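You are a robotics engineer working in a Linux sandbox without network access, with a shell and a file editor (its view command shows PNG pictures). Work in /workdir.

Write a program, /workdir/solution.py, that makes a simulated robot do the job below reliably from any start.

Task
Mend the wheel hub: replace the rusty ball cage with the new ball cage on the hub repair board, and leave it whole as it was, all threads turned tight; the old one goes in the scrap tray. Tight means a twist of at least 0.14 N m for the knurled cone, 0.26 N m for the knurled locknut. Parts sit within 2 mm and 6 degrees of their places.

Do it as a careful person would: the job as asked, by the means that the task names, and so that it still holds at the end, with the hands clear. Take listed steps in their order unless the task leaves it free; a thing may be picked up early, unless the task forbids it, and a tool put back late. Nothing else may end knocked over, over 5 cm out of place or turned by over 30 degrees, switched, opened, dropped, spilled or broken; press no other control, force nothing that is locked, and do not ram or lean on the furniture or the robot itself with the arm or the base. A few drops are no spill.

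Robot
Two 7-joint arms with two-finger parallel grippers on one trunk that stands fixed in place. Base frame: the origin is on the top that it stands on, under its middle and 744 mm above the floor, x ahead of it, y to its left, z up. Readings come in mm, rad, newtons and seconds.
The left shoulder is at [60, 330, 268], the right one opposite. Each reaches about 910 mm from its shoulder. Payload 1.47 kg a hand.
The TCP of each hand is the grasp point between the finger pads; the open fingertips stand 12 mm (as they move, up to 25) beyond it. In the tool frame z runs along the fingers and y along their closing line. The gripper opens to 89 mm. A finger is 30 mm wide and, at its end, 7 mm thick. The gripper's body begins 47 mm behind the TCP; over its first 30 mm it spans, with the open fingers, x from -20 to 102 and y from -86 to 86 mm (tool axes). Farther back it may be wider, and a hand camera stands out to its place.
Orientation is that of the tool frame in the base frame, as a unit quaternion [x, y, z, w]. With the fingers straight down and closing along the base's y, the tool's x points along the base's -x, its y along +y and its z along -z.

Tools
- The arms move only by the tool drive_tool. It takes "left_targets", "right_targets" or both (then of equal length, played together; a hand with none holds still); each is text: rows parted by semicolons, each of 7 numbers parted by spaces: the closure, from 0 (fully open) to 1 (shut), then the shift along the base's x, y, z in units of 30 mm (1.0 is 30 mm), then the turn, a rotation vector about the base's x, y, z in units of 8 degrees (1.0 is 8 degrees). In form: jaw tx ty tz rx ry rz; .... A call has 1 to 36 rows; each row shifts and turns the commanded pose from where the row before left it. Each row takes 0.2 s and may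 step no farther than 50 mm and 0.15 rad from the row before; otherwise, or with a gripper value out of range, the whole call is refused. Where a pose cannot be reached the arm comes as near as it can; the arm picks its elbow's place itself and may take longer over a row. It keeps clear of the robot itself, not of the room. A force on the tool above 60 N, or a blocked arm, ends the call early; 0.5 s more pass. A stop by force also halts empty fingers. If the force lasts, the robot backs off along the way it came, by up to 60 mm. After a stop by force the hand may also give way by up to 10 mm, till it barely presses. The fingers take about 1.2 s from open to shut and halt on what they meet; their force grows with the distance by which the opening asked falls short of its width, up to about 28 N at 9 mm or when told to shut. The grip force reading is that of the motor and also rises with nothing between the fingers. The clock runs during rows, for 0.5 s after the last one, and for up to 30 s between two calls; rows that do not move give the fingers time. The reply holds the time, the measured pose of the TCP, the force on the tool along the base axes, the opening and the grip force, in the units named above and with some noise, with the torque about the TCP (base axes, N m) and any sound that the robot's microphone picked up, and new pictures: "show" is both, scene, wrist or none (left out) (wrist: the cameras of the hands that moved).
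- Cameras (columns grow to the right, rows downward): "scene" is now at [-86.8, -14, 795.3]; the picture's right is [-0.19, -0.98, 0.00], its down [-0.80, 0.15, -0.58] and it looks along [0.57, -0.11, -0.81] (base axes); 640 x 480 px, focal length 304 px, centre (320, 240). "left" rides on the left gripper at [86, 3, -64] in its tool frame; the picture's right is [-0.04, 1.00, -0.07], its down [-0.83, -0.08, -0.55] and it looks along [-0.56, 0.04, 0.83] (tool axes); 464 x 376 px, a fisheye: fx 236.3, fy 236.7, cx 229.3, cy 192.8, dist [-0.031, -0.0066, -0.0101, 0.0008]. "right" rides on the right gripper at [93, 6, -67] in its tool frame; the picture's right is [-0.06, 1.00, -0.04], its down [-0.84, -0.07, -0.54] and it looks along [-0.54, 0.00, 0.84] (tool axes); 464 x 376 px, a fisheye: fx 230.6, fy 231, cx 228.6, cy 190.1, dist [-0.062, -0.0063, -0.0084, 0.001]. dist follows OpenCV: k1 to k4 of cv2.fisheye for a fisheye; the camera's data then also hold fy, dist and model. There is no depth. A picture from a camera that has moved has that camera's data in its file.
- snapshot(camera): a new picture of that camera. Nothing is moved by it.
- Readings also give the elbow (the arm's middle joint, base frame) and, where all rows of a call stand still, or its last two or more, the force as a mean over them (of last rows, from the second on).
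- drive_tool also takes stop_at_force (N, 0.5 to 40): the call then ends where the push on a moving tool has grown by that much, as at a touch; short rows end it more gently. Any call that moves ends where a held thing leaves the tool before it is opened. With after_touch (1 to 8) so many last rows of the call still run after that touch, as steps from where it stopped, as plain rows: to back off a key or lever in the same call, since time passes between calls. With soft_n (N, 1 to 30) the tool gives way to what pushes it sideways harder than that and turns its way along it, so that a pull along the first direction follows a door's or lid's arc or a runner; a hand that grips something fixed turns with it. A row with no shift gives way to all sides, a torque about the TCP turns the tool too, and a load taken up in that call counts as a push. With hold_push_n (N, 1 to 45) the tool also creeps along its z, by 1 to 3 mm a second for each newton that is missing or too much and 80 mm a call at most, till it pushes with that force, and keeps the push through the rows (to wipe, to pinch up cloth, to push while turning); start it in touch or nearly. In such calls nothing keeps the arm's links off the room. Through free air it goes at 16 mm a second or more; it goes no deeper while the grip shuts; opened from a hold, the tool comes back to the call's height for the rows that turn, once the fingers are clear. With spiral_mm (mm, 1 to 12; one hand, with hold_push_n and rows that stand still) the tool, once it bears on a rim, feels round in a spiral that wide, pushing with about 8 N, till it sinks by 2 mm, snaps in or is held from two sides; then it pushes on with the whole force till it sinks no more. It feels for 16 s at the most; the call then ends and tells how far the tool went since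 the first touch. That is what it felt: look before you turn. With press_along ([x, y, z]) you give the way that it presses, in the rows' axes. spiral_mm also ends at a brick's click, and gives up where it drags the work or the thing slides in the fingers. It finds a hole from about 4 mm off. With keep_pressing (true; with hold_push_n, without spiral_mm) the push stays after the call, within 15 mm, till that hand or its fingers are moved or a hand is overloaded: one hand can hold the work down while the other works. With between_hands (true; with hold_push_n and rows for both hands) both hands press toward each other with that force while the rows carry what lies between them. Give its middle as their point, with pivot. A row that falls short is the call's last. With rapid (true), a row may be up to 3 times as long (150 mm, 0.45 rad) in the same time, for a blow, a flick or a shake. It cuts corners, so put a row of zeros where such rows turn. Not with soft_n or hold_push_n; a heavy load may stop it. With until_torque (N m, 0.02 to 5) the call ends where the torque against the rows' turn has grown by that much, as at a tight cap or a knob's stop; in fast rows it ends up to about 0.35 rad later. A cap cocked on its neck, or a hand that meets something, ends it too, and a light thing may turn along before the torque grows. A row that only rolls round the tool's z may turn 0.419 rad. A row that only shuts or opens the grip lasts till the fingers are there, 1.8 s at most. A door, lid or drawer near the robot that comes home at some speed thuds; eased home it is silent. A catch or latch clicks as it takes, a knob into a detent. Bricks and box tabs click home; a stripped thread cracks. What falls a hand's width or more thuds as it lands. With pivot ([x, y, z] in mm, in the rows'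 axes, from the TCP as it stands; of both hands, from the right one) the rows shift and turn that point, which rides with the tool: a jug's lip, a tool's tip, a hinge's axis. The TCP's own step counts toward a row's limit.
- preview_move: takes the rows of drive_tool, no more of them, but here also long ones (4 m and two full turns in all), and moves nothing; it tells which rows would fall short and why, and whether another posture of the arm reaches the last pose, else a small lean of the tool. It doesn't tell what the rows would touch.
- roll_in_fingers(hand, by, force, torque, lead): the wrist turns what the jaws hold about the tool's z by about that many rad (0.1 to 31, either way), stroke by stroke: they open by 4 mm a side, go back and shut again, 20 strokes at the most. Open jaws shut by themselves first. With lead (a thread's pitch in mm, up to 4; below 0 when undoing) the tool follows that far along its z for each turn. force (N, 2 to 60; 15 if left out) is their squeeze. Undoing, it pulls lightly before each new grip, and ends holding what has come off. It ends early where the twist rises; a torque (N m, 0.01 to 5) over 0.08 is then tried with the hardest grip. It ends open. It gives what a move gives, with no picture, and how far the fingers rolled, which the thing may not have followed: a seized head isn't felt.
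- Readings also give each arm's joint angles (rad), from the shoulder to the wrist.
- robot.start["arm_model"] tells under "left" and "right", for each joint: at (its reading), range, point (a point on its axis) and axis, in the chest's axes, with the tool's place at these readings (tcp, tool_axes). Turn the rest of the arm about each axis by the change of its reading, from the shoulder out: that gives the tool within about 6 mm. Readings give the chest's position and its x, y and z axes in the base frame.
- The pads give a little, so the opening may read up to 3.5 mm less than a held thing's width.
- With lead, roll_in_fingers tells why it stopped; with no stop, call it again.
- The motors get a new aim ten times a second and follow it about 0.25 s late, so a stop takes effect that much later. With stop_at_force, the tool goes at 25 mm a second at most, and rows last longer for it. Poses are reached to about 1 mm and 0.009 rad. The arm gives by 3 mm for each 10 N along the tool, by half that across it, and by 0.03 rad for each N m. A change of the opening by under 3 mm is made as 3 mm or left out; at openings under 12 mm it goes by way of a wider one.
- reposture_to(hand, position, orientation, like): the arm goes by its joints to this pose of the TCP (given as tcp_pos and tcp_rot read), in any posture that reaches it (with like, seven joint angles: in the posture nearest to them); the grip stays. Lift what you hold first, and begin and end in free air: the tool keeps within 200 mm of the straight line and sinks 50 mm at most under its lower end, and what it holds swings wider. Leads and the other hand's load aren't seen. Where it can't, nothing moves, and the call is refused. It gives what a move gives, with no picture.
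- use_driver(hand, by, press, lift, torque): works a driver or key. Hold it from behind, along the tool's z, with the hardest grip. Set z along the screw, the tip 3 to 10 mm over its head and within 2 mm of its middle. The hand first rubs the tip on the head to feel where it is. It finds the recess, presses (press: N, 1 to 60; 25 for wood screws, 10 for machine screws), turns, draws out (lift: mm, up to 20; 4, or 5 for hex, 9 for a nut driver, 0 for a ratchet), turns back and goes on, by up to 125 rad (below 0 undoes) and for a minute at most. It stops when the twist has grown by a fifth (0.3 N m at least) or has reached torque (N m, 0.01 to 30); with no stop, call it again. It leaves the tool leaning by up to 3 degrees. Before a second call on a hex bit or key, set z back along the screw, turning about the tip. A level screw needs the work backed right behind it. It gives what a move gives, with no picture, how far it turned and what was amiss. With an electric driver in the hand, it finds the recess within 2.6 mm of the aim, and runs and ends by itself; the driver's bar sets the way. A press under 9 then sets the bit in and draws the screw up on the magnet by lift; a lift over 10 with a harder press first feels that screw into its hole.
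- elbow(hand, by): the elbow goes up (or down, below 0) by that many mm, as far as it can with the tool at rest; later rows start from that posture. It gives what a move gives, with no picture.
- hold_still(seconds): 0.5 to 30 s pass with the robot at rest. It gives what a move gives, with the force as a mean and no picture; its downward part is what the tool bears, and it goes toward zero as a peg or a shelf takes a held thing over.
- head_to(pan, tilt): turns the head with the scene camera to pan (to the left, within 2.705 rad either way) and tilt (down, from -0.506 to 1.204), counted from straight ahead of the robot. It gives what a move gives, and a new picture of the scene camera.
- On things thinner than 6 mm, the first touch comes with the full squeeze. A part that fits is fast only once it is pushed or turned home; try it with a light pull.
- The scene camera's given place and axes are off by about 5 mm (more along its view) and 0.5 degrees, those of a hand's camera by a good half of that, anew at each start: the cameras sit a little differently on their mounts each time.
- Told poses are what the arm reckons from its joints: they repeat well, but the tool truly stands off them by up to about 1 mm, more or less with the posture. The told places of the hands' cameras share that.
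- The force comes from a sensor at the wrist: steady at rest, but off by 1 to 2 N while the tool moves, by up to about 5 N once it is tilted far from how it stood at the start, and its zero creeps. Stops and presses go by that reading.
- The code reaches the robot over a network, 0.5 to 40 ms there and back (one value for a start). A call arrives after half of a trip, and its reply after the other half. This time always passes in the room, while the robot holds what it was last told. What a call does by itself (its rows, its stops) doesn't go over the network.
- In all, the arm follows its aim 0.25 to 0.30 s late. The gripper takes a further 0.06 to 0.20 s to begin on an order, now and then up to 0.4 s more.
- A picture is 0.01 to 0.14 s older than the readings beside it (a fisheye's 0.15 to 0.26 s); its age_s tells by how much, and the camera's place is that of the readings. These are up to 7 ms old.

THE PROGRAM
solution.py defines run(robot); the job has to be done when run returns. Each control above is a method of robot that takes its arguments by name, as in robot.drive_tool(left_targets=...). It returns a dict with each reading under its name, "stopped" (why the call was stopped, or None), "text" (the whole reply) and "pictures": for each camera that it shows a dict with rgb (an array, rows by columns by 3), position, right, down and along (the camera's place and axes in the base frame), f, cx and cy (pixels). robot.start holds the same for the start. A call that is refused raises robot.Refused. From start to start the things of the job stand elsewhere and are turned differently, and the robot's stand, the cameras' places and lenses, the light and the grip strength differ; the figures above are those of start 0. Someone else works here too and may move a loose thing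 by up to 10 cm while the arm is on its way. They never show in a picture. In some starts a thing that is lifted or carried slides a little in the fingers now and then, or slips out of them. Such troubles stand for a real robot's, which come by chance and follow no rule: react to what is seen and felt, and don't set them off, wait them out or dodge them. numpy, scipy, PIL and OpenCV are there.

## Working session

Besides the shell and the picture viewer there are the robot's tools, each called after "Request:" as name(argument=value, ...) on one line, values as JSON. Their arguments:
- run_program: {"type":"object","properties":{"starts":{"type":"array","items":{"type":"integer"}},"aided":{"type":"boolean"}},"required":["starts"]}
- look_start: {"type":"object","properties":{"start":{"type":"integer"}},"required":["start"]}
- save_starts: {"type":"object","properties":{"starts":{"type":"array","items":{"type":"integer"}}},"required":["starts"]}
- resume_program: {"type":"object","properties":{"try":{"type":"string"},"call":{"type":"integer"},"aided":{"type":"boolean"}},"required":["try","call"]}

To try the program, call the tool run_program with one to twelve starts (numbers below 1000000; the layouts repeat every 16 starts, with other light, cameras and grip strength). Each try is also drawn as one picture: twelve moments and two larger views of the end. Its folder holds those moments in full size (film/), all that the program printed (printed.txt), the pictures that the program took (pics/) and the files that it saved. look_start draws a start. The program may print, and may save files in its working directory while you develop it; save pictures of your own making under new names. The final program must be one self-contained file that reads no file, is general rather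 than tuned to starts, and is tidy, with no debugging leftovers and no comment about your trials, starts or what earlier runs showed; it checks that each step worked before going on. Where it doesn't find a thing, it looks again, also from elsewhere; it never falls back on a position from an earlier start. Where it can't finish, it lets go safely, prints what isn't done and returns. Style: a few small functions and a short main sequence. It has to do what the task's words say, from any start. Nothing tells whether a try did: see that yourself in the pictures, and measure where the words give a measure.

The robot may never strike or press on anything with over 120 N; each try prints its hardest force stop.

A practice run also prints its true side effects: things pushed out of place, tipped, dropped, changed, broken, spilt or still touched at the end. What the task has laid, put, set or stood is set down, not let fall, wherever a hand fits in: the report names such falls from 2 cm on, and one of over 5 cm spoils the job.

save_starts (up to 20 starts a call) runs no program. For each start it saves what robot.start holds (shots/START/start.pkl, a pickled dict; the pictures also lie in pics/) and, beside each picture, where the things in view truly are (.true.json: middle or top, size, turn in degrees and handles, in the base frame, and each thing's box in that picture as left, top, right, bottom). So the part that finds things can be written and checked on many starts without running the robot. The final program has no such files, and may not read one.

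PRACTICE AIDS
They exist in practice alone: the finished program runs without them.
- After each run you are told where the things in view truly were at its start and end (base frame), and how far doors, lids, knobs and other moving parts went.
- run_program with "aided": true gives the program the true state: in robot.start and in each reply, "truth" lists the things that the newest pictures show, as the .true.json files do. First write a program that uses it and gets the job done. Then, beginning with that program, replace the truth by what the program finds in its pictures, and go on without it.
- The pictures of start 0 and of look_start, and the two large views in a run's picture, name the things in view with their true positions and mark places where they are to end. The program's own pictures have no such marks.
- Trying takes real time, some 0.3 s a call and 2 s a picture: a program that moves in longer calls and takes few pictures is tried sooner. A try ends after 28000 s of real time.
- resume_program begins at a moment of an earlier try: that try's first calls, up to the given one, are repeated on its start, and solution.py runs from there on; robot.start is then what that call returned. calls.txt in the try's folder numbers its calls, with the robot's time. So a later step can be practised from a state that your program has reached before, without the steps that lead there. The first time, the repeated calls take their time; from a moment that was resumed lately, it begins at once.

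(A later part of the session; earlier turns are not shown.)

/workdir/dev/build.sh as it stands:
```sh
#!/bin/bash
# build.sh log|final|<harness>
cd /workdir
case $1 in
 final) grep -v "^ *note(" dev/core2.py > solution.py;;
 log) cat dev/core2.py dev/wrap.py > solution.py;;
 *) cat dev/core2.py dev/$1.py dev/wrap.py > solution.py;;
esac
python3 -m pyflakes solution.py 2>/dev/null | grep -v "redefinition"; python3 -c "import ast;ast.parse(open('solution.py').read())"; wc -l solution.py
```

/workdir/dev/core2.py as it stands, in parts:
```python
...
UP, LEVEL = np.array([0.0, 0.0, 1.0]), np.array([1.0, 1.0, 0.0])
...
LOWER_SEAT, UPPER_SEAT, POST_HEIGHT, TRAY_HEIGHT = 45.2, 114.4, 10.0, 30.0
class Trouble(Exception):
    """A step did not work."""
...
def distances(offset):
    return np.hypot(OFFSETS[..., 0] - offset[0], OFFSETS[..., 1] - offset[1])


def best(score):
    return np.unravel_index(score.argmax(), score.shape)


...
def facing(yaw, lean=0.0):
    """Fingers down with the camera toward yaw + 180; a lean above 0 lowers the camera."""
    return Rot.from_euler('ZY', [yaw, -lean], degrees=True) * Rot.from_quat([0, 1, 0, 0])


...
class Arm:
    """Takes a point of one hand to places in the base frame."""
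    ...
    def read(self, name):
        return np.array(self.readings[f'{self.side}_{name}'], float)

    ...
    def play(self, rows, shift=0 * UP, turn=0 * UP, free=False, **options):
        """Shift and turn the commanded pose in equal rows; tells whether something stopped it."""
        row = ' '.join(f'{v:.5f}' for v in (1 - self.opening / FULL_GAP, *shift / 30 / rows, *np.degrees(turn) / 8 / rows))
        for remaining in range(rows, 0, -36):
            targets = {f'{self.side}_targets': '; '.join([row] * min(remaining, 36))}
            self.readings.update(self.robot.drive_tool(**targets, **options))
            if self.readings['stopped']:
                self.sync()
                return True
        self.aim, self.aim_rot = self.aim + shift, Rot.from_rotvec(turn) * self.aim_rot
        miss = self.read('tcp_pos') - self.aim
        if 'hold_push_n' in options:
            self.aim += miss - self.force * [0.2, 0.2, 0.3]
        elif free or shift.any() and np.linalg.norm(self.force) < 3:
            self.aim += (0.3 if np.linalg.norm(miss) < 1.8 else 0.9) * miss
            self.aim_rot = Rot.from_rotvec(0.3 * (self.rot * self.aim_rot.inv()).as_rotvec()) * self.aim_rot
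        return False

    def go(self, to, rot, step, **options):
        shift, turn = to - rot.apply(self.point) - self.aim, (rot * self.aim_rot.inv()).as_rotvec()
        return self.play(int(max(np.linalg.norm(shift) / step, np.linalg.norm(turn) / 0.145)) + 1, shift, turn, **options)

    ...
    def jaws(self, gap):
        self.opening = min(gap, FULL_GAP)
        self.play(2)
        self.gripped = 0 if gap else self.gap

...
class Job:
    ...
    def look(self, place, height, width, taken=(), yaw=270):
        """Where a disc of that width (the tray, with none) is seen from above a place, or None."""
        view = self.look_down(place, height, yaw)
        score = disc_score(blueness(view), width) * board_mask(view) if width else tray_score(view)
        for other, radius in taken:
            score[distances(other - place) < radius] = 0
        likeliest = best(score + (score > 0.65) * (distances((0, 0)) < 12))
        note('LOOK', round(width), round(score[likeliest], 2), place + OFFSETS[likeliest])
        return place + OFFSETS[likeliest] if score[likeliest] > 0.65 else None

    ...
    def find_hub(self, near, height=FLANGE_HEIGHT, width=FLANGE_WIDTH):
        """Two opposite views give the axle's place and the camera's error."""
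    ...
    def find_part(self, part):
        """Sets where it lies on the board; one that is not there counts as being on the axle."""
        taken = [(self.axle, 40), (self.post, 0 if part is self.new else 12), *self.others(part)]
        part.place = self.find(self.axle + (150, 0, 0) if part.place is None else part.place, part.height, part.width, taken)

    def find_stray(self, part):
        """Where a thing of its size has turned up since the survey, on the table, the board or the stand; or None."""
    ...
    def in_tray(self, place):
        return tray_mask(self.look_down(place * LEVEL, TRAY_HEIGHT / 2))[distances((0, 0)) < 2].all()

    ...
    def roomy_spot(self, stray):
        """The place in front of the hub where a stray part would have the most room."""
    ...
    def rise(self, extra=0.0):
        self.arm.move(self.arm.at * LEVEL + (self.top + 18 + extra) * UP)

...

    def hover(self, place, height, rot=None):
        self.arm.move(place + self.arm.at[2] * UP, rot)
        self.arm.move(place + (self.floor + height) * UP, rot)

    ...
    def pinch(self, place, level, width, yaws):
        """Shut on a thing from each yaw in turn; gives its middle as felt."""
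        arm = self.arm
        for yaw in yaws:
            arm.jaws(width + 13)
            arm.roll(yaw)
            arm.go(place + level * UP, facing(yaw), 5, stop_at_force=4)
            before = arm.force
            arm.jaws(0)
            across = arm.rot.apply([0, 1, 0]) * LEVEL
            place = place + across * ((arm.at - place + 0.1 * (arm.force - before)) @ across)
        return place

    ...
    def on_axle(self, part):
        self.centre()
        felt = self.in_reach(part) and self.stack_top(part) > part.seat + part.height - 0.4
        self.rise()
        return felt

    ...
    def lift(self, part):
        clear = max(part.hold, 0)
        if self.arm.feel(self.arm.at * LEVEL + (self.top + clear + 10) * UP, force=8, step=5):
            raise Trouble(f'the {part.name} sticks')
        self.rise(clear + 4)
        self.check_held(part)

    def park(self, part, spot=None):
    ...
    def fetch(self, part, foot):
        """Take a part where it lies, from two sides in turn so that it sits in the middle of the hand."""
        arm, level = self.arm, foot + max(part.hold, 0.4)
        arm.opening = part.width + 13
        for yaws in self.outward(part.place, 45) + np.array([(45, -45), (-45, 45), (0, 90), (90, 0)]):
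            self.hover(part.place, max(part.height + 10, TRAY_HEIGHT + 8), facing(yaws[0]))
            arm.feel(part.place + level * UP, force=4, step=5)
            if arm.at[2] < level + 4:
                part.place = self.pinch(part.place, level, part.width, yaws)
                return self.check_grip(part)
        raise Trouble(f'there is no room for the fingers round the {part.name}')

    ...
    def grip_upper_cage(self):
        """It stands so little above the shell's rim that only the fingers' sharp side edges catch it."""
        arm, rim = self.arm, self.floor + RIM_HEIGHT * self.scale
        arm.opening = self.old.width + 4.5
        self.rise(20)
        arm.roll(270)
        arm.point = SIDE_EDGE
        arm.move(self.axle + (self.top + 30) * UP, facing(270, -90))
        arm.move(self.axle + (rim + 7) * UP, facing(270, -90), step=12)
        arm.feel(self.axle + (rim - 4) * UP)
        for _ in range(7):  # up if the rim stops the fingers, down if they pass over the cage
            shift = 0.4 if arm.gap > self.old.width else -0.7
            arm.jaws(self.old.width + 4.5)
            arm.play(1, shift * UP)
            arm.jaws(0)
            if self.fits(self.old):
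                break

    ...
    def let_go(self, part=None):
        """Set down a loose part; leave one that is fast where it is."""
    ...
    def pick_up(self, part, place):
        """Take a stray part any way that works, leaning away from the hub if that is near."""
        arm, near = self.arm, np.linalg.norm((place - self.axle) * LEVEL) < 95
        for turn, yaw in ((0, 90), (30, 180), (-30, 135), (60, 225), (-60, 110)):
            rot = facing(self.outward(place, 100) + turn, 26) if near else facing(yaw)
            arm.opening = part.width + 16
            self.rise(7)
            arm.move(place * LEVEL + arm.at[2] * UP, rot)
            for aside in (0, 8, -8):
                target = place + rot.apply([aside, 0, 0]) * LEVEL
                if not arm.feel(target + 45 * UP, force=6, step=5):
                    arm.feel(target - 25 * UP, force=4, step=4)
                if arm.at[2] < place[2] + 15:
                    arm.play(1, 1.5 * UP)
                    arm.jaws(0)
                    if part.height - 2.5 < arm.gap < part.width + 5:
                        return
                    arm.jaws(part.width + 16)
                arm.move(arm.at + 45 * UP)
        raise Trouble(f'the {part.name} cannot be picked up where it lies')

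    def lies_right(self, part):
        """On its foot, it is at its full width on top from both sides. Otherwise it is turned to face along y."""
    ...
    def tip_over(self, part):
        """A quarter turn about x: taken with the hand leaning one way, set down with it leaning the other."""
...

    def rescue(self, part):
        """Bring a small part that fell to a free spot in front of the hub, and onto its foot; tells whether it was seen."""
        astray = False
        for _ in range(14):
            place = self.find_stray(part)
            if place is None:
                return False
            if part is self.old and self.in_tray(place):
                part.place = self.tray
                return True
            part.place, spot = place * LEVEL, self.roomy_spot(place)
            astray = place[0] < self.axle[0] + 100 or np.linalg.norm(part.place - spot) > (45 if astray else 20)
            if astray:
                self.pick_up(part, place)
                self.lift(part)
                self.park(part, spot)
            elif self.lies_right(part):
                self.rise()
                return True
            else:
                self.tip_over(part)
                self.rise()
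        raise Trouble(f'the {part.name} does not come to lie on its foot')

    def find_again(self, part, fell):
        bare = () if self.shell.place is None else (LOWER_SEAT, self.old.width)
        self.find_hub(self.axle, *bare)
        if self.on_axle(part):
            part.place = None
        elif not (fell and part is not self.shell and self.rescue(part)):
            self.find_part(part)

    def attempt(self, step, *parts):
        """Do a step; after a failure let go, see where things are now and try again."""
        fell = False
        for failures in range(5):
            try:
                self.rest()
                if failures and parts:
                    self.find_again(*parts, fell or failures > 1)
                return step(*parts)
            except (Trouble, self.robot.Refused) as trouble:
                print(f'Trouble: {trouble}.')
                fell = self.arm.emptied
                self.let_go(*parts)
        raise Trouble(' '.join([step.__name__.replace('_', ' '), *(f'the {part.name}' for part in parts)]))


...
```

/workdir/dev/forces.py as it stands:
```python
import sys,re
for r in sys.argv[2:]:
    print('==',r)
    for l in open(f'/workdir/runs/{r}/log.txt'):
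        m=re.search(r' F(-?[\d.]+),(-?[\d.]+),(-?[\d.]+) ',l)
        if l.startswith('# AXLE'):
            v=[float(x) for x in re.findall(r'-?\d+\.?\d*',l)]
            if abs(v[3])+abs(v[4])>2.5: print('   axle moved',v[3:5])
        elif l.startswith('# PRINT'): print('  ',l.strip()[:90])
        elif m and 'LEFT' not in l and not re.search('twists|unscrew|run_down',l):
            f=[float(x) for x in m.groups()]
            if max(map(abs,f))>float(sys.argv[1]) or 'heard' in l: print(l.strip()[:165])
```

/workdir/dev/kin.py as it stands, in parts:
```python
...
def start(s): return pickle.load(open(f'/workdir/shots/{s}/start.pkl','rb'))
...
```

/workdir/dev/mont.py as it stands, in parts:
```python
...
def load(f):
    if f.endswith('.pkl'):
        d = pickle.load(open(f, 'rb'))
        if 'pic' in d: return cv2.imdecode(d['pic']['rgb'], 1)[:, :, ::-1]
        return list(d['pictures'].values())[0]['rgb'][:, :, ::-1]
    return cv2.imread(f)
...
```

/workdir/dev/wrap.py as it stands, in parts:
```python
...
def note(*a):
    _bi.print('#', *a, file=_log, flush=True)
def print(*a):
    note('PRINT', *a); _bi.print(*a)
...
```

```bash
cd /workdir && python3 - <<'EOF'
p='dev/core2.py'; s=open(p).read()
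def rep(a,b):
    global s
    assert s.count(a)==1,(s.count(a),a)
    s=s.replace(a,b)
a=s.index('    def rescue'); b=s.index('    def attempt')
s=s[:a]+'''    def rescue(self, part):
        """Bring a small part that has gone astray to a free spot in front of the hub, and onto its foot."""
        astray = False
        for _ in range(14):
            place = self.find_stray(part)
            if place is None:
                return
            if part is self.old and self.in_tray(place):
                part.place = self.tray
                return
            part.place, spot = place * LEVEL, self.roomy_spot(place)
            astray = place[0] < self.axle[0] + 100 or np.linalg.norm(part.place - spot) > (45 if astray else 20)
            if astray:
                self.pick_up(part, place)
                self.lift(part)
                self.park(part, spot)
            elif self.lies_right(part):
                return self.rise()
            else:
                self.tip_over(part)
                self.rise()
        raise Trouble(f'the {part.name} does not come to lie on its foot')

    def find_again(self, part, fell):
        bare = () if self.shell.place is None else (LOWER_SEAT, self.old.width)
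        self.find_hub(self.axle, *bare)
        if part.place is None and not fell or self.on_axle(part):
            part.place = None
            return
        self.find_part(part)
        if part is not self.shell and (fell or part.place is None or self.near_hub(part.place)):
            self.rescue(part)

'''+s[b:]
rep('''    def hover(self''','''    def near_hub(self, place):
        """Too near for an upright hand to get down beside it."""
        return np.linalg.norm((place - self.axle) * LEVEL) < 95

    def hover(self''')
rep('''        arm, near = self.arm, np.linalg.norm((place - self.axle) * LEVEL) < 95
''','''        arm = self.arm
''')
rep("turn, 26) if near else facing(yaw)","turn, 26) if self.near_hub(place) else facing(yaw)")
rep('''        arm.opening = part.width + 13
        for yaws in''','''        if part is not self.shell and self.near_hub(part.place):
            raise Trouble(f'the {part.name} lies too near the hub')
        arm.opening = part.width + 13
        for yaws in''')
rep('''        likeliest = best(score + (score > 0.65) * (distances((0, 0)) < 12))
''','''        as_expected = distances((0, 0)) < 12
        if width > 40:  # a wide disc may reach the board's edge, and little else looks like it
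            score += 0.1 * as_expected
        likeliest = best(score + (score > 0.65) * as_expected)
''')
open(p,'w').write(s)
EOF
cat > dev/x_flip.py <<'EOF'

def run(robot):
    job = Job(robot)
    job.attempt(job.survey)
    for part in (job.nut, job.spacer, job.cone): job.attempt(job.take_off, part)
    lower = not job.attempt(job.find_rust)
    job.lower = lower
    job.old.seat = job.new.seat = job.floor + (LOWER_SEAT if lower else UPPER_SEAT) * job.scale
    if lower: job.attempt(job.take_off, job.shell)
    job.attempt(job.scrap, job.old)
    job.attempt(job.put_on, job.new)
    if lower: job.attempt(job.put_on, job.shell)
    job.let_go()
    print('flipped ok', lower, job.doubts)
EOF
dev/build.sh x_flip; sed -n '/def look(self/,/def find(self/p' dev/core2.py
```

```text
973 solution.py
    def look(self, place, height, width, taken=(), yaw=270):
        """Where a disc of that width (the tray, with none) is seen from above a place, or None."""
        view = self.look_down(place, height, yaw)
        score = disc_score(blueness(view), width) * board_mask(view) if width else tray_score(view)
        for other, radius in taken:
            score[distances(other - place) < radius] = 0
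        as_expected = distances((0, 0)) < 12
        if width > 40:  # a wide disc may reach the board's edge, and little else looks like it
            score += 0.1 * as_expected
        likeliest = best(score + (score > 0.65) * as_expected)
        note('LOOK', round(width), round(score[likeliest], 2), place + OFFSETS[likeliest])
        return place + OFFSETS[likeliest] if score[likeliest] > 0.65 else None

    def find(self, near, height, width, taken=()):
```

Request:
run_program(starts=[129,131,132,134,136,137,138,139,140,141,142,143], aided=true)

```text
start 129: the program ran to its end; ended at 664 s after 444 calls; force stops 0; side effects: none; picture: runs/032_start129/film.png
truly, at the start (base frame, mm): ball cage middle [508.0, -258.0, 22.0], turned 173.0 degrees; hub shell middle [321.0, -238.0, 86.0], turned -13.0 degrees; ball cage middle [321.0, -238.0, 119.0], turned -13.0 degrees; knurled cone middle [321.0, -238.0, 124.0], turned -13.0 degrees; knurled locknut middle [321.0, -238.0, 142.0], turned -13.0 degrees; overhaul scrap top [495.0, -128.0, 12.0], turned -177.0 degrees; wheel hub leaflet middle [319.0, 87.0, 126.0], turned 4.0 degrees; scrap tray middle [495.0, -128.0, 22.0], turned -177.0 degrees; axle stand middle [321.0, -238.0, 80.0], turned -13.0 degrees; hub repair board middle [369.0, -217.0, 20.0], turned 1.0 degrees
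truly, at the end (base frame, mm): ball cage middle [322.0, -239.0, 119.0], turned -139.0 degrees; hub shell middle [321.0, -239.0, 87.0], turned -12.0 degrees; ball cage middle [494.0, -133.0, 16.0], turned -24.0 degrees; axle spacer middle [459.0, -317.0, 12.0], turned -12.0 degrees; knurled cone middle [458.0, -264.0, 15.0], turned 152.0 degrees; knurled locknut middle [417.0, -288.0, 12.0], turned 149.0 degrees; overhaul scrap top [495.0, -129.0, 12.0], turned -177.0 degrees; axle stand middle [321.0, -240.0, 80.0], turned -13.0 degrees; wheel hub leaflet middle [319.0, 87.0, 126.0], turned 4.0 degrees; hub repair board middle [370.0, -219.0, 20.0], turned 1.0 degrees; scrap tray middle [495.0, -129.0, 22.0], turned -177.0 degrees
Trouble: the fingers do not get hold of the rusty cage.
flipped ok False []

start 131: the program ran to its end; ended at 669 s after 459 calls; force stops 0; side effects: none; picture: runs/032_start131/film.png
truly, at the start (base frame, mm): hub shell middle [331.0, -211.0, 95.0], turned 15.0 degrees; ball cage middle [558.0, -239.0, 25.0], turned 0.0 degrees; axle spacer middle [331.0, -211.0, 146.0], turned 15.0 degrees; knurled cone middle [331.0, -211.0, 135.0], turned 110.0 degrees; knurled locknut middle [331.0, -211.0, 154.0], turned 15.0 degrees; rusty ball cage middle [331.0, -211.0, 129.0], turned 15.0 degrees; overhaul scrap top [533.0, -123.0, 15.0], turned -159.0 degrees; wheel hub leaflet middle [354.0, 101.0, 137.0], turned 7.0 degrees; axle stand middle [331.0, -211.0, 87.0], turned 15.0 degrees; hub repair board middle [416.0, -193.0, 23.0], turned 0.0 degrees; scrap tray middle [533.0, -123.0, 25.0], turned -159.0 degrees
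truly, at the end (base frame, mm): ball cage middle [535.0, -125.0, 19.0], turned 83.0 degrees; hub shell middle [331.0, -215.0, 95.0], turned 12.0 degrees; ball cage middle [331.0, -216.0, 60.0], turned 5.0 degrees; axle spacer middle [475.0, -268.0, 15.0], turned 15.0 degrees; knurled cone middle [452.0, -223.0, 18.0], turned -85.0 degrees; knurled locknut middle [427.0, -265.0, 15.0], turned -33.0 degrees; rusty ball cage middle [331.0, -215.0, 129.0], turned 12.0 degrees; overhaul scrap top [534.0, -124.0, 15.0], turned -159.0 degrees; wheel hub leaflet middle [354.0, 101.0, 137.0], turned 7.0 degrees; axle stand middle [331.0, -216.0, 87.0], turned 16.0 degrees; hub repair board middle [417.0, -194.0, 23.0], turned 0.0 degrees; scrap tray middle [534.0, -124.0, 25.0], turned -159.0 degrees
flipped ok True []

start 132: the program ran to its end; ended at 637 s after 415 calls; force stops 0; side effects: none; picture: runs/032_start132/film.png
truly, at the start (base frame, mm): hub shell middle [350.0, -197.0, 95.0], turned -7.0 degrees; ball cage middle [567.0, -210.0, 25.0], turned 4.0 degrees; axle spacer middle [350.0, -197.0, 147.0], turned -7.0 degrees; knurled cone middle [350.0, -197.0, 136.0], turned 116.0 degrees; knurled locknut middle [350.0, -197.0, 157.0], turned 80.0 degrees; rusty ball cage middle [350.0, -197.0, 130.0], turned -7.0 degrees; overhaul scrap top [496.0, -309.0, 15.0], turned 82.0 degrees; wheel hub leaflet middle [355.0, 154.0, 123.0], turned 3.0 degrees; hub repair board middle [419.0, -177.0, 23.0], turned 5.0 degrees; axle stand middle [350.0, -197.0, 87.0], turned -7.0 degrees; scrap tray middle [496.0, -309.0, 24.0], turned 82.0 degrees
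truly, at the end (base frame, mm): ball cage middle [498.0, -309.0, 18.0], turned 62.0 degrees; hub shell middle [351.0, -199.0, 95.0], turned -10.0 degrees; ball cage middle [350.0, -199.0, 60.0], turned -133.0 degrees; axle spacer middle [507.0, -214.0, 15.0], turned -9.0 degrees; knurled cone middle [451.0, -161.0, 18.0], turned -168.0 degrees; knurled locknut middle [458.0, -211.0, 15.0], turned 62.0 degrees; rusty ball cage middle [351.0, -199.0, 130.0], turned -10.0 degrees; overhaul scrap top [497.0, -310.0, 15.0], turned 83.0 degrees; wheel hub leaflet middle [355.0, 154.0, 123.0], turned 3.0 degrees; scrap tray middle [497.0, -310.0, 24.0], turned 83.0 degrees; axle stand middle [351.0, -199.0, 87.0], turned -7.0 degrees; hub repair board middle [420.0, -178.0, 23.0], turned 5.0 degrees
flipped ok True []

start 134: the program ran to its end; ended at 768 s after 505 calls; force stops 0; side effects: none; picture: runs/032_start134/film.png
truly, at the start (base frame, mm): hub shell middle [324.0, -206.0, 86.0], turned 16.0 degrees; ball cage middle [525.0, -240.0, 19.0], turned -4.0 degrees; axle spacer middle [324.0, -206.0, 136.0], turned 16.0 degrees; knurled cone middle [324.0, -206.0, 125.0], turned 16.0 degrees; knurled locknut middle [324.0, -206.0, 145.0], turned 164.0 degrees; rusty ball cage middle [324.0, -206.0, 120.0], turned 16.0 degrees; overhaul scrap top [508.0, -118.0, 10.0], turned -180.0 degrees; scrap tray middle [508.0, -118.0, 21.0], turned -180.0 degrees; wheel hub leaflet middle [403.0, 144.0, 117.0], turned 1.0 degrees; hub repair board middle [389.0, -200.0, 17.0], turned 1.0 degrees; axle stand middle [324.0, -206.0, 79.0], turned 16.0 degrees; folded blue t-shirt middle [781.0, -66.0, 45.0]; folded blue t-shirt middle [778.0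, -71.0, 24.0]; folded blue t-shirt middle [785.0, -67.0, 4.0]
truly, at the end (base frame, mm): ball cage middle [506.0, -116.0, 14.0], turned 81.0 degrees; hub shell middle [323.0, -206.0, 87.0], turned 7.0 degrees; ball cage middle [323.0, -206.0, 53.0], turned -12.0 degrees; axle spacer middle [461.0, -276.0, 10.0], turned 16.0 degrees; knurled cone middle [445.0, -225.0, 13.0], turned 3.0 degrees; knurled locknut middle [414.0, -262.0, 10.0], turned 147.0 degrees; rusty ball cage middle [323.0, -206.0, 120.0], turned 9.0 degrees; overhaul scrap top [507.0, -118.0, 10.0], turned -180.0 degrees; wheel hub leaflet middle [403.0, 144.0, 117.0], turned 1.0 degrees; axle stand middle [322.0, -206.0, 79.0], turned 16.0 degrees; hub repair board middle [387.0, -199.0, 17.0], turned 1.0 degrees; scrap tray middle [507.0, -118.0, 21.0], turned -180.0 degrees
Trouble: stopped in row 7 (right hand): the held thing left the tool; the commanded pose is now the measured one.
flipped ok True []

start 136: the program ran to its end; ended at 590 s after 394 calls; force stops 0; side effects: none; picture: runs/032_start136/film.png
truly, at the start (base frame, mm): ball cage middle [507.0, -309.0, 22.0], turned -5.0 degrees; hub shell middle [323.0, -254.0, 97.0], turned 1.0 degrees; knurled cone middle [323.0, -254.0, 140.0], turned 1.0 degrees; knurled locknut middle [323.0, -254.0, 160.0], turned 1.0 degrees; overhaul scrap top [513.0, -226.0, 13.0], turned -178.0 degrees; wheel hub leaflet middle [408.0, 77.0, 129.0], turned -5.0 degrees; axle stand middle [323.0, -254.0, 90.0], turned 1.0 degrees; hub repair board middle [373.0, -253.0, 20.0], turned -5.0 degrees
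truly, at the end (base frame, mm): ball cage middle [325.0, -256.0, 134.0], turned 56.0 degrees; hub shell middle [325.0, -256.0, 97.0], turned 2.0 degrees; ball cage middle [512.0, -236.0, 17.0], turned 3.0 degrees; axle spacer middle [454.0, -312.0, 13.0], turned 2.0 degrees; knurled cone middle [446.0, -364.0, 16.0], turned 77.0 degrees; knurled locknut middle [409.0, -327.0, 13.0], turned 77.0 degrees; overhaul scrap top [514.0, -227.0, 13.0], turned -178.0 degrees; axle stand middle [324.0, -256.0, 90.0], turned 2.0 degrees; hub repair board middle [373.0, -255.0, 20.0], turned -5.0 degrees; wheel hub leaflet middle [408.0, 77.0, 129.0], turned -5.0 degrees; scrap tray middle [514.0, -227.0, 24.0], turned -178.0 degrees; bicycle bell middle [253.0, 428.0, 43.0], turned 43.0 degrees
flipped ok False []

start 137: the program ran to its end; ended at 577 s after 382 calls; force stops 0; side effects: none; picture: runs/032_start137/film.png
truly, at the start (base frame, mm): ball cage middle [539.0, -189.0, 22.0], turned 7.0 degrees; hub shell middle [342.0, -173.0, 93.0], turned 9.0 degrees; ball cage middle [342.0, -173.0, 128.0], turned 9.0 degrees; axle spacer middle [342.0, -173.0, 145.0], turned 9.0 degrees; knurled cone middle [342.0, -173.0, 134.0], turned 9.0 degrees; knurled locknut middle [342.0, -173.0, 153.0], turned 9.0 degrees; overhaul scrap top [522.0, -84.0, 13.0], turned 121.0 degrees; wheel hub leaflet middle [316.0, 143.0, 121.0], turned 20.0 degrees; axle stand middle [342.0, -173.0, 86.0], turned 9.0 degrees
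truly, at the end (base frame, mm): ball cage middle [343.0, -175.0, 128.0], turned 57.0 degrees; hub shell middle [343.0, -175.0, 93.0], turned 12.0 degrees; ball cage middle [520.0, -91.0, 17.0], turned 7.0 degrees; axle spacer middle [486.0, -237.0, 13.0], turned 10.0 degrees; knurled cone middle [477.0, -188.0, 16.0], turned 84.0 degrees; knurled locknut middle [440.0, -221.0, 13.0], turned -103.0 degrees; overhaul scrap top [523.0, -85.0, 13.0], turned 122.0 degrees; wheel hub leaflet middle [316.0, 143.0, 121.0], turned 20.0 degrees; axle stand middle [342.0, -175.0, 86.0], turned 10.0 degrees; hub repair board middle [404.0, -163.0, 20.0], turned 7.0 degrees; scrap tray middle [523.0, -85.0, 23.0], turned 122.0 degrees
flipped ok False []

start 138: the program ran to its end; ended at 526 s after 349 calls; force stops 0; side effects: none; picture: runs/032_start138/film.png
truly, at the start (base frame, mm): ball cage middle [565.0, -239.0, 15.0], turned -9.0 degrees; hub shell middle [332.0, -214.0, 80.0], turned -4.0 degrees; knurled cone middle [332.0, -214.0, 117.0], turned -4.0 degrees; knurled locknut middle [332.0, -214.0, 136.0], turned 146.0 degrees; overhaul scrap top [555.0, -306.0, 6.0], turned -8.0 degrees; wheel hub leaflet middle [311.0, 60.0, 114.0], turned -3.0 degrees; axle stand middle [332.0, -214.0, 73.0], turned -4.0 degrees; scrap tray middle [555.0, -306.0, 15.0], turned -8.0 degrees; hub repair board middle [427.0, -195.0, 13.0], turned 0.0 degrees
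truly, at the end (base frame, mm): ball cage middle [333.0, -216.0, 112.0], turned -4.0 degrees; hub shell middle [333.0, -216.0, 80.0], turned -4.0 degrees; ball cage middle [558.0, -322.0, 9.0], turned -4.0 degrees; axle spacer middle [472.0, -243.0, 6.0], turned -4.0 degrees; knurled cone middle [440.0, -206.0, 8.0], turned -15.0 degrees; knurled locknut middle [428.0, -264.0, 6.0], turned -139.0 degrees; overhaul scrap top [559.0, -316.0, 6.0], turned -6.0 degrees; axle stand middle [333.0, -216.0, 73.0], turned -4.0 degrees; scrap tray middle [559.0, -316.0, 15.0], turned -6.0 degrees; wheel hub leaflet middle [311.0, 60.0, 114.0], turned -3.0 degrees; hub repair board middle [428.0, -196.0, 13.0], turned 0.0 degrees
flipped ok False []

start 139: the program ran to its end; ended at 630 s after 415 calls; force stops 0; side effects: none; picture: runs/032_start139/film.png
truly, at the start (base frame, mm): hub shell middle [362.0, -230.0, 95.0], turned -6.0 degrees; ball cage middle [568.0, -258.0, 26.0], turned -1.0 degrees; axle spacer middle [362.0, -230.0, 146.0], turned -6.0 degrees; knurled cone middle [362.0, -230.0, 135.0], turned -6.0 degrees; knurled locknut middle [362.0, -230.0, 155.0], turned -128.0 degrees; rusty ball cage middle [362.0, -230.0, 130.0], turned -6.0 degrees; overhaul scrap top [553.0, -163.0, 16.0], turned -82.0 degrees; wheel hub leaflet middle [412.0, 118.0, 140.0], turned -1.0 degrees; axle stand middle [362.0, -230.0, 88.0], turned -6.0 degrees; hub repair board middle [422.0, -209.0, 24.0], turned -1.0 degrees
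truly, at the end (base frame, mm): ball cage middle [555.0, -162.0, 20.0], turned 62.0 degrees; hub shell middle [363.0, -232.0, 95.0], turned -6.0 degrees; ball cage middle [363.0, -232.0, 61.0], turned -3.0 degrees; axle spacer middle [501.0, -312.0, 16.0], turned -5.0 degrees; knurled cone middle [503.0, -263.0, 19.0], turned 161.0 degrees; knurled locknut middle [458.0, -284.0, 16.0], turned 124.0 degrees; rusty ball cage middle [363.0, -232.0, 130.0], turned -6.0 degrees; overhaul scrap top [555.0, -164.0, 16.0], turned -82.0 degrees; axle stand middle [363.0, -232.0, 88.0], turned -6.0 degrees; wheel hub leaflet middle [412.0, 118.0, 140.0], turned -1.0 degrees; hub repair board middle [423.0, -209.0, 24.0], turned -1.0 degrees; scrap tray middle [555.0, -164.0, 27.0], turned -82.0 degrees
flipped ok True []

start 140: the program ran to its end; ended at 659 s after 436 calls; force stops 1, the hardest at 60 N; side effects: none; picture: runs/032_start140/film.png
truly, at the start (base frame, mm): hub shell middle [290.0, -219.0, 85.0], turned -4.0 degrees; ball cage middle [531.0, -230.0, 20.0], turned 21.0 degrees; knurled cone middle [290.0, -219.0, 123.0], turned 74.0 degrees; knurled locknut middle [290.0, -219.0, 140.0], turned -4.0 degrees; rusty ball cage middle [290.0, -219.0, 117.0], turned -4.0 degrees; overhaul scrap top [437.0, -114.0, 11.0], turned -13.0 degrees; wheel hub leaflet middle [369.0, 74.0, 132.0], turned 3.0 degrees; scrap tray middle [437.0, -114.0, 22.0], turned -13.0 degrees; axle stand middle [290.0, -219.0, 78.0], turned -4.0 degrees; hub repair board middle [385.0, -192.0, 19.0], turned 3.0 degrees
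truly, at the end (base frame, mm): ball cage middle [436.0, -117.0, 14.0], turned 66.0 degrees; hub shell middle [293.0, -226.0, 85.0], turned -5.0 degrees; ball cage middle [292.0, -227.0, 52.0], turned 22.0 degrees; axle spacer middle [438.0, -264.0, 11.0], turned -23.0 degrees; knurled cone middle [402.0, -218.0, 13.0], turned 137.0 degrees; knurled locknut middle [391.0, -264.0, 11.0], turned 165.0 degrees; rusty ball cage middle [293.0, -227.0, 117.0], turned -5.0 degrees; overhaul scrap top [438.0, -115.0, 11.0], turned -13.0 degrees; wheel hub leaflet middle [369.0, 74.0, 132.0], turned 3.0 degrees; axle stand middle [292.0, -226.0, 78.0], turned -4.0 degrees; hub repair board middle [386.0, -193.0, 19.0], turned 3.0 degrees; scrap tray middle [438.0, -115.0, 22.0], turned -13.0 degrees
flipped ok True []

start 141: the program ran to its end; ended at 646 s after 423 calls; force stops 0; side effects: none; picture: runs/032_start141/film.png
truly, at the start (base frame, mm): hub shell middle [360.0, -217.0, 91.0], turned -16.0 degrees; ball cage middle [560.0, -250.0, 24.0], turned 19.0 degrees; knurled cone middle [360.0, -217.0, 130.0], turned -16.0 degrees; knurled locknut middle [360.0, -217.0, 148.0], turned -16.0 degrees; rusty ball cage middle [360.0, -217.0, 125.0], turned -16.0 degrees; overhaul scrap top [531.0, -136.0, 14.0], turned -94.0 degrees; wheel hub leaflet middle [391.0, 151.0, 125.0], turned -9.0 degrees; scrap tray middle [531.0, -136.0, 24.0], turned -94.0 degrees; axle stand middle [360.0, -217.0, 84.0], turned -16.0 degrees; hub repair board middle [416.0, -203.0, 23.0], turned 0.0 degrees
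truly, at the end (base frame, mm): ball cage middle [532.0, -137.0, 18.0], turned 55.0 degrees; hub shell middle [359.0, -221.0, 91.0], turned -14.0 degrees; ball cage middle [359.0, -222.0, 58.0], turned 16.0 degrees; axle spacer middle [496.0, -301.0, 14.0], turned -15.0 degrees; knurled cone middle [494.0, -255.0, 17.0], turned 60.0 degrees; knurled locknut middle [451.0, -277.0, 14.0], turned -122.0 degrees; rusty ball cage middle [359.0, -221.0, 125.0], turned -14.0 degrees; overhaul scrap top [532.0, -137.0, 14.0], turned -94.0 degrees; axle stand middle [359.0, -222.0, 84.0], turned -25.0 degrees; wheel hub leaflet middle [391.0, 151.0, 125.0], turned -9.0 degrees; hub repair board middle [416.0, -205.0, 23.0], turned 0.0 degrees; scrap tray middle [532.0, -137.0, 24.0], turned -94.0 degrees
flipped ok True []

start 142: the program ran to its end; ended at 611 s after 409 calls; force stops 0; side effects: none; picture: runs/032_start142/film.png
truly, at the start (base frame, mm): hub shell middle [319.0, -221.0, 86.0], turned -17.0 degrees; ball cage middle [546.0, -244.0, 20.0], turned 167.0 degrees; axle spacer middle [319.0, -221.0, 134.0], turned -17.0 degrees; knurled cone middle [319.0, -221.0, 124.0], turned 125.0 degrees; knurled locknut middle [319.0, -221.0, 142.0], turned -71.0 degrees; rusty ball cage middle [319.0, -221.0, 119.0], turned -17.0 degrees; overhaul scrap top [554.0, -135.0, 11.0], turned 104.0 degrees; wheel hub leaflet middle [425.0, 81.0, 125.0], turned 9.0 degrees; scrap tray middle [554.0, -135.0, 22.0], turned 104.0 degrees; hub repair board middle [412.0, -202.0, 18.0], turned 0.0 degrees; axle stand middle [319.0, -221.0, 79.0], turned -17.0 degrees; folded blue t-shirt middle [824.0, -56.0, 46.0]
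truly, at the end (base frame, mm): ball cage middle [553.0, -135.0, 15.0], turned 55.0 degrees; hub shell middle [320.0, -222.0, 86.0], turned -15.0 degrees; ball cage middle [320.0, -222.0, 53.0], turned 165.0 degrees; axle spacer middle [465.0, -271.0, 11.0], turned -15.0 degrees; knurled cone middle [428.0, -227.0, 14.0], turned -162.0 degrees; knurled locknut middle [415.0, -273.0, 11.0], turned 9.0 degrees; rusty ball cage middle [320.0, -222.0, 119.0], turned -15.0 degrees; overhaul scrap top [555.0, -136.0, 11.0], turned 104.0 degrees; axle stand middle [320.0, -222.0, 79.0], turned -16.0 degrees; wheel hub leaflet middle [425.0, 81.0, 125.0], turned 9.0 degrees; hub repair board middle [413.0, -203.0, 18.0], turned 0.0 degrees; scrap tray middle [555.0, -136.0, 22.0], turned 104.0 degrees
flipped ok True []

start 143: the program ran to its end; ended at 1002 s after 723 calls; force stops 0; side effects: none; picture: runs/032_start143/film.png
truly, at the start (base frame, mm): hub shell middle [322.0, -221.0, 93.0], turned 9.0 degrees; ball cage middle [545.0, -290.0, 18.0], turned -67.0 degrees; knurled cone middle [322.0, -221.0, 136.0], turned 9.0 degrees; knurled locknut middle [322.0, -221.0, 156.0], turned 9.0 degrees; rusty ball cage middle [322.0, -221.0, 130.0], turned 9.0 degrees; overhaul scrap top [540.0, -188.0, 7.0], turned -8.0 degrees; wheel hub leaflet middle [437.0, 84.0, 133.0], turned 5.0 degrees; axle stand middle [322.0, -221.0, 85.0], turned 9.0 degrees; hub repair board middle [402.0, -230.0, 16.0], turned -5.0 degrees; scrap tray middle [540.0, -188.0, 17.0], turned -8.0 degrees
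truly, at the end (base frame, mm): ball cage middle [558.0, -190.0, 11.0], turned 73.0 degrees; hub shell middle [328.0, -161.0, 41.0], turned 17.0 degrees; ball cage middle [324.0, -223.0, 56.0], turned -68.0 degrees; axle spacer middle [456.0, -301.0, 8.0], turned 10.0 degrees; knurled cone middle [428.0, -181.0, 11.0], turned 146.0 degrees; knurled locknut middle [408.0, -292.0, 8.0], turned 77.0 degrees; rusty ball cage middle [359.0, -233.0, 29.0], turned 31.0 degrees; overhaul scrap top [558.0, -189.0, 7.0], turned -2.0 degrees; axle stand middle [324.0, -223.0, 85.0], turned 9.0 degrees; hub repair board middle [403.0, -232.0, 16.0], turned -5.0 degrees; wheel hub leaflet middle [437.0, 84.0, 133.0], turned 5.0 degrees; scrap tray middle [558.0, -189.0, 17.0], turned -2.0 degrees
Trouble: stopped in row 3 (right hand): the held thing left the tool; the commanded pose is now the measured one.
Trouble: stopped in row 7 (right hand): the held thing left the tool; the commanded pose is now the measured one.
While letting go: the hub shell has left the fingers.
Trouble: the hub shell is not on the axle.
Trouble: the hub is not found.
Trouble: the hub is not found.
Trouble: the hub is not found.
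n([step.__name__.replace('_', ' '), *(f'the {part.name}' for part in parts)]))
<run_path>.Trouble: put on the hub shell
```

```bash
cd /workdir; echo 129; grep "grip_upper_cage>jaws\|grip_upper_cage>feel" runs/032_start129/log.txt | awk '{print $1,$4,$6,$8}' | grep -v "g[23][0-9.]*/0" | tr '\n' ';'; echo; echo 134; grep -B2 "held thing left" runs/032_start134/log.txt | cut -c1-150 | head -4; grep "STRAY\|LIES" runs/032_start134/log.txt; echo 140; grep -B4 -A3 "passed its limit" runs/032_start140/log.txt | grep -v TRUE | cut -c1-200; echo 143; grep -B5 -A4 "^[0-9].*held thing left" runs/032_start143/log.txt | cut -c1-150;  grep "STRAY\|LIES" runs/032_start143/log.txt; echo 141; python3 dev/forces.py 6 032_start141; grep "AXLE" runs/032_start141/log.txt | tr -s ' ' | sed 's/\[ *[-0-9. ]*\] \[\([^]]*\)\] \[[^]]*\]/\1/'
```

```text
129
314 321.3,-247.4,135 F-0.7,-0.4,0.4 g30.5/18.2;315 321.3,-247.4,134.9 F-0.7,-0.4,0.5 g30.5/16.8;317 321.1,-247.4,135.5 F-0.7,-0.4,0.4 g30.5/27.4;318 321.1,-247.4,135.2 F-0.8,-0.4,0.5 g30.5/16.2;320 321.1,-247.4,135.8 F-0.7,-0.4,0.3 g30.5/27.1;321 321.3,-247.6,136.2 F-0.6,-0.3,0.3 g30.5/16.1;323 321.2,-247.6,136 F-0.7,-0.3,0.2 g30.5/27.6;324 321.2,-247.9,136.8 F-0.6,-0.4,0.2 g30.5/16;326 321.2,-247.8,136.6 F-0.7,-0.4,0.1 g30.5/27.7;327 321.4,-248,137.3 F-0.7,-0.4,0.1 g30.5/16.4;329 321.3,-247.9,137 F-0.8,-0.4,0.3 g30.5/26.7;330 321.4,-247.8,137.3 F-0.7,-0.5,0.3 g30.5/16.3;332 321.4,-247.8,137.1 F-0.8,-0.5,0.3 g30.5/26.9;333 321.6,-247.9,137.8 F-0.6,-0.4,0.4 g30.5/16;335 321.6,-247.9,137.6 F-0.7,-0.3,0.3 g30.5/27.5;373 321.5,-247.4,135.5 F-0.7,-0.3,1.1 g26.9/28.4;376 321.2,-247.4,137.4 F-1.3,-0.4,5 g8.4/27.7;379 321.3,-247.2,135.6 F-0.7,-0.3,1.2 g23.5/27.6;
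134
    TRUE hub shell 282 -107 41 yaw 15.0 tilt 0
    TRUE rusty ball cage 282 -108 74 yaw 15.0 tilt 0
423 653s put_on>bring>rise>move 281.1,-108.1,230.4 R179.8,-0.1,0.2 F0.9,-0.3,0.1 T-0.02 g5.2/1.5  row 7: the held thing left the tool; the commanded p
    TRUE hub shell 281 -133 41 yaw 6.0 tilt 0
140
179 277s take_off>centre>pinch>jaws 293.4,-222.5,165.8 R-90.3,0.1,0.1 F0,0.4,-0.1 T0 g35.2/0.1  
180 278s take_off>centre>pinch>roll 292.6,-223.2,162 R179.8,-0.1,-0.1 F-0.3,0.3,0.1 T0 g35.2/0  
181 279s take_off>centre>pinch 293.7,-223.6,162.6 R179.9,-0.1,-0.1 F-0.1,0.3,0 T0 g35.2/0 saf=4 
182 281s take_off>centre>pinch>jaws 294.1,-223.7,167 R179.9,-0.1,-0.1 F-1.5,-0.7,4.7 T0.02 g8.8/28  row 1: the force on the tool passed its limit at 60 N (the readings are from after the stop); the co
# AXLE [ 293.41 -223.75    0.  ] [ 1.41 -0.93  0.  ] [ 0.16 -0.73  0.26  2.82  0.2   1.05  0.26] [0.7 0.6 1.1]
143
    TRUE knurled cone 324 -224 182 yaw -175.0 tilt 0
284 426s take_off>lift>rise>move 323.1,-223.4,218.8 R-75.6,-0.1,-0.1 F0.1,-0.2,-0.3 T-0.02 g26.5/28  
    TRUE knurled cone 323 -224 194 yaw -175.0 tilt 0
285 428s take_off>roll 323.7,-223.6,218.6 R180,0,-0.2 F0.1,0,-0.6 T-0.03 g26.5/28  
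    TRUE knurled cone 323 -224 194 yaw 81.0 tilt 0
286 429s take_off>park>free_spot>move 393.7,-222.7,218.6 R180,0,-0.3 F0,-0.2,0.2 T-0.02 g0/8.9  heard: thud | row 3: the held thing left the tool; the
    TRUE knurled cone 419 -191 14 yaw -165.0 tilt 38
    TRUE scrap tray 558 -189 17 yaw -2.0 tilt 0
# PRINT Trouble: stopped in row 3 (right hand): the held thing left the tool; the commanded pose is now the measured one.
287 431s let_go>jaws 393.6,-222.7,218.8 R180,0,-0.3 F0.2,-0.2,0.1 T-0.02 g8.1/0  
--
560 806s put_on>bring>fetch>pinch>roll 293.4,-119.1,87.1 R179.9,-0.2,-0.1 F-0.1,-0.3,-0.5 T-0.01 g69.2/0.1  
561 806s put_on>bring>fetch>pinch 293.5,-119.2,87.1 R-179.8,-0.2,-0.1 F-0.1,-0.2,-0.5 T-0.02 g69.2/0.1 saf=4 
562 808s put_on>bring>fetch>pinch>jaws 294.5,-119.4,87.2 R-179.8,0.2,0 F0,0,-0.3 T-0.01 g54.9/27.3  
    TRUE hub shell 294 -120 42 yaw 11.0 tilt 0
    TRUE rusty ball cage 294 -120 79 yaw 11.0 tilt 0
563 810s put_on>bring>rise>move 295.6,-120.2,247.1 R-179.8,0.2,-0.1 F0.3,-0.7,-0.3 T-0.02 g16.9/1.1  heard: thud | row 7: the held thing left the tool
    TRUE hub shell 328 -160 41 yaw 16.0 tilt 70
    TRUE rusty ball cage 359 -233 29 yaw 31.0 tilt 180
# PRINT Trouble: stopped in row 7 (right hand): the held thing left the tool; the commanded pose is now the measured one.
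564 811s let_go>lift>feel 295.2,-120.3,259.7 R-179.8,0.1,-0.1 F0,-0.1,-0.5 T-0.02 g0/19.6 saf=8 
# STRAY 0.74 [ 428.92 -201.82    0.  ] 6
# LIES 270 27.6
# LIES 180 14.0
# STRAY 0.74 [ 427.92 -180.82    0.  ] 6
# LIES 270 26.5
# LIES 180 26.5
141
== 032_start141
371 573s put_on>bring>slide_on 358.5,-237.5,71.3 R111.6,-26,-0.5 F7.3,0.6,4.5 T0.03 g25.2/28 hold_push_n=6 spiral_mm=4 press_along=[0, 0, -1] the right tool went sin
   axle moved [-2.74, -1.96]
   # PRINT flipped ok True []
# AXLE 0.58 0.13 0.  [-3.2 4.2 31.2]
# AXLE  0.57 -0.65 0.  [-2.2 2. 31.4]
# AXLE -0.44 -0.26 0.  [-1.7 1.3 30.9]
# AXLE  0.34 -1.15 0.  [-1.2 -0.2 -0.2]
# AXLE 0.06 0.78 0.  [-0.9 0. -0.2]
# AXLE  0.05 -0.27 0.  [-1.1 0. -0.1]
# AXLE -2.74 -1.96 0.  [-1. 0. -0.1]
```

```bash
cd /workdir && python3 - <<'EOF'
p='dev/core2.py'; s=open(p).read()
def rep(a,b):
    global s
    assert s.count(a)==1,(s.count(a),a)
    s=s.replace(a,b)
rep('''        miss = self.read('tcp_pos') - self.aim
        if 'hold''','''        miss = self.read('tcp_pos') - self.aim
        fell_short = np.linalg.norm(miss) > 1.8
        if 'hold''')
rep('''        elif free or shift.any() and np.linalg.norm(self.force) < 3:
            self.aim += (0.3 if np.linalg.norm(miss) < 1.8 else 0.9) * miss
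''','''        elif free or (fell_short or shift.any()) and np.linalg.norm(self.force) < 3:
            self.aim += (0.9 if fell_short else 0.3) * miss
''')
rep('''            arm.jaws(self.old.width + 4.5)
            arm.play(1, shift * UP)''','''            arm.jaws(max(arm.gap + 2, self.old.width + 4.5))
            arm.play(1, shift * UP)''')
open(p,'w').write(s)
EOF
cat > dev/x_slip.py <<'EOF'

import traceback as _t2
_move = Arm.move
_slip = {'n': 0, 'rng': None}
def _move2(self, to, rot=None, step=28.0):
    if _slip['rng'] is None:
        _slip['rng'] = np.random.default_rng(int(abs(sum(self.robot.start['pictures']['right']['position'])) * 1000) % 100000)
        _slip['at'] = set(_slip['rng'].choice(36, 3, replace=False))
    names = [x.name for x in _t2.extract_stack()]
    if self.side == 'right' and self.loaded and self.gap < 35 and 'rescue' not in names and 'let_go' not in names:
        _slip['n'] += 1
        if _slip['n'] - 1 in _slip['at']:
            rot = self.aim_rot if rot is None else rot
            u = _slip['rng'].uniform(0.3, 0.9)
            mid = Rot.from_rotvec(u * (rot * self.aim_rot.inv()).as_rotvec()) * self.aim_rot
            self.go(self.at + u * (to - self.at), mid, step, free=True)
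            held = self.gripped
            self.opening = self.gap + 8
            self.play(2, _slip['rng'].uniform(-25, 25, 3) * LEVEL * (self.at[2] > 170), np.radians(_slip['rng'].uniform(-8, 8, 3)))
            self.jaws(0); self.gripped = held
            note('DROP', '>'.join(names[-5:-1]), self.at, held)
            raise Trouble('practice drop %.0f' % held)
    _move(self, to, rot, step)
Arm.move = _move2
EOF
dev/build.sh x_slip; python3 -c "
import pickle,glob
d=pickle.load(open(sorted(glob.glob('/workdir/shots/*/start.pkl'))[0],'rb')); print(d['pictures'].keys()); m=d['arm_model']['right']; print({k:v for k,v in m.items() if k=='range'} or list(m)[:5])"; sed -n '179,181p' runs/032_start140/calls.txt | cut -c1-200
```

```text
984 solution.py
dict_keys(['scene', 'right', 'left'])
{'range': [[-3.05433, 3.05433], [-2.02458, 2.05949], [-3.05433, 3.05433], [-0.05236, 3.15905], [-3.05433, 3.05433], [-1.65806, 3.10669], [-3.05433, 3.05433]]}
179 277.1 s drive_tool
180 278.5 s drive_tool
181 279.3 s drive_tool
```

```bash
cd /workdir && ls && ls dev && cat dev/build.sh && cat dev/x_slip.py && wc -l dev/core2.py
```

```text
dev
pics
runs
shots
solution.py
start0
arm.py
base.py
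build.sh
cam.py
core1.py
core2.py
core2_v16.py
core2_v18.py
core2_v21.py
core2_v29.py
exp.py
forces.py
geo.py
holes.py
holes2.py
kin.py
kin2.py
lg.sh
mont.py
res.py
show.py
stray_eval.py
tight.py
tray_eval.py
undo.py
vt.py
wrap.py
x_base.py
x_drop.py
x_drop2.py
x_flip.py
x_jam.py
x_left.py
x_seat.py
x_slip.py
#!/bin/bash
# build.sh log|final|<harness>
cd /workdir
case $1 in
 final) grep -v "^ *note(" dev/core2.py > solution.py;;
 log) cat dev/core2.py dev/wrap.py > solution.py;;
 *) cat dev/core2.py dev/$1.py dev/wrap.py > solution.py;;
esac
python3 -m pyflakes solution.py 2>/dev/null | grep -v "redefinition"; python3 -c "import ast;ast.parse(open('solution.py').read())"; wc -l solution.py

import traceback as _t2
_move = Arm.move
_slip = {'n': 0, 'rng': None}
def _move2(self, to, rot=None, step=28.0):
    if _slip['rng'] is None:
        _slip['rng'] = np.random.default_rng(int(abs(sum(self.robot.start['pictures']['right']['position'])) * 1000) % 100000)
        _slip['at'] = set(_slip['rng'].choice(36, 3, replace=False))
    names = [x.name for x in _t2.extract_stack()]
    if self.side == 'right' and self.loaded and self.gap < 35 and 'rescue' not in names and 'let_go' not in names:
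        _slip['n'] += 1
        if _slip['n'] - 1 in _slip['at']:
            rot = self.aim_rot if rot is None else rot
            u = _slip['rng'].uniform(0.3, 0.9)
            mid = Rot.from_rotvec(u * (rot * self.aim_rot.inv()).as_rotvec()) * self.aim_rot
            self.go(self.at + u * (to - self.at), mid, step, free=True)
            held = self.gripped
            self.opening = self.gap + 8
            self.play(2, _slip['rng'].uniform(-25, 25, 3) * LEVEL * (self.at[2] > 170), np.radians(_slip['rng'].uniform(-8, 8, 3)))
            self.jaws(0); self.gripped = held
            note('DROP', '>'.join(names[-5:-1]), self.at, held)
            raise Trouble('practice drop %.0f' % held)
    _move(self, to, rot, step)
Arm.move = _move2
911 dev/core2.py
```

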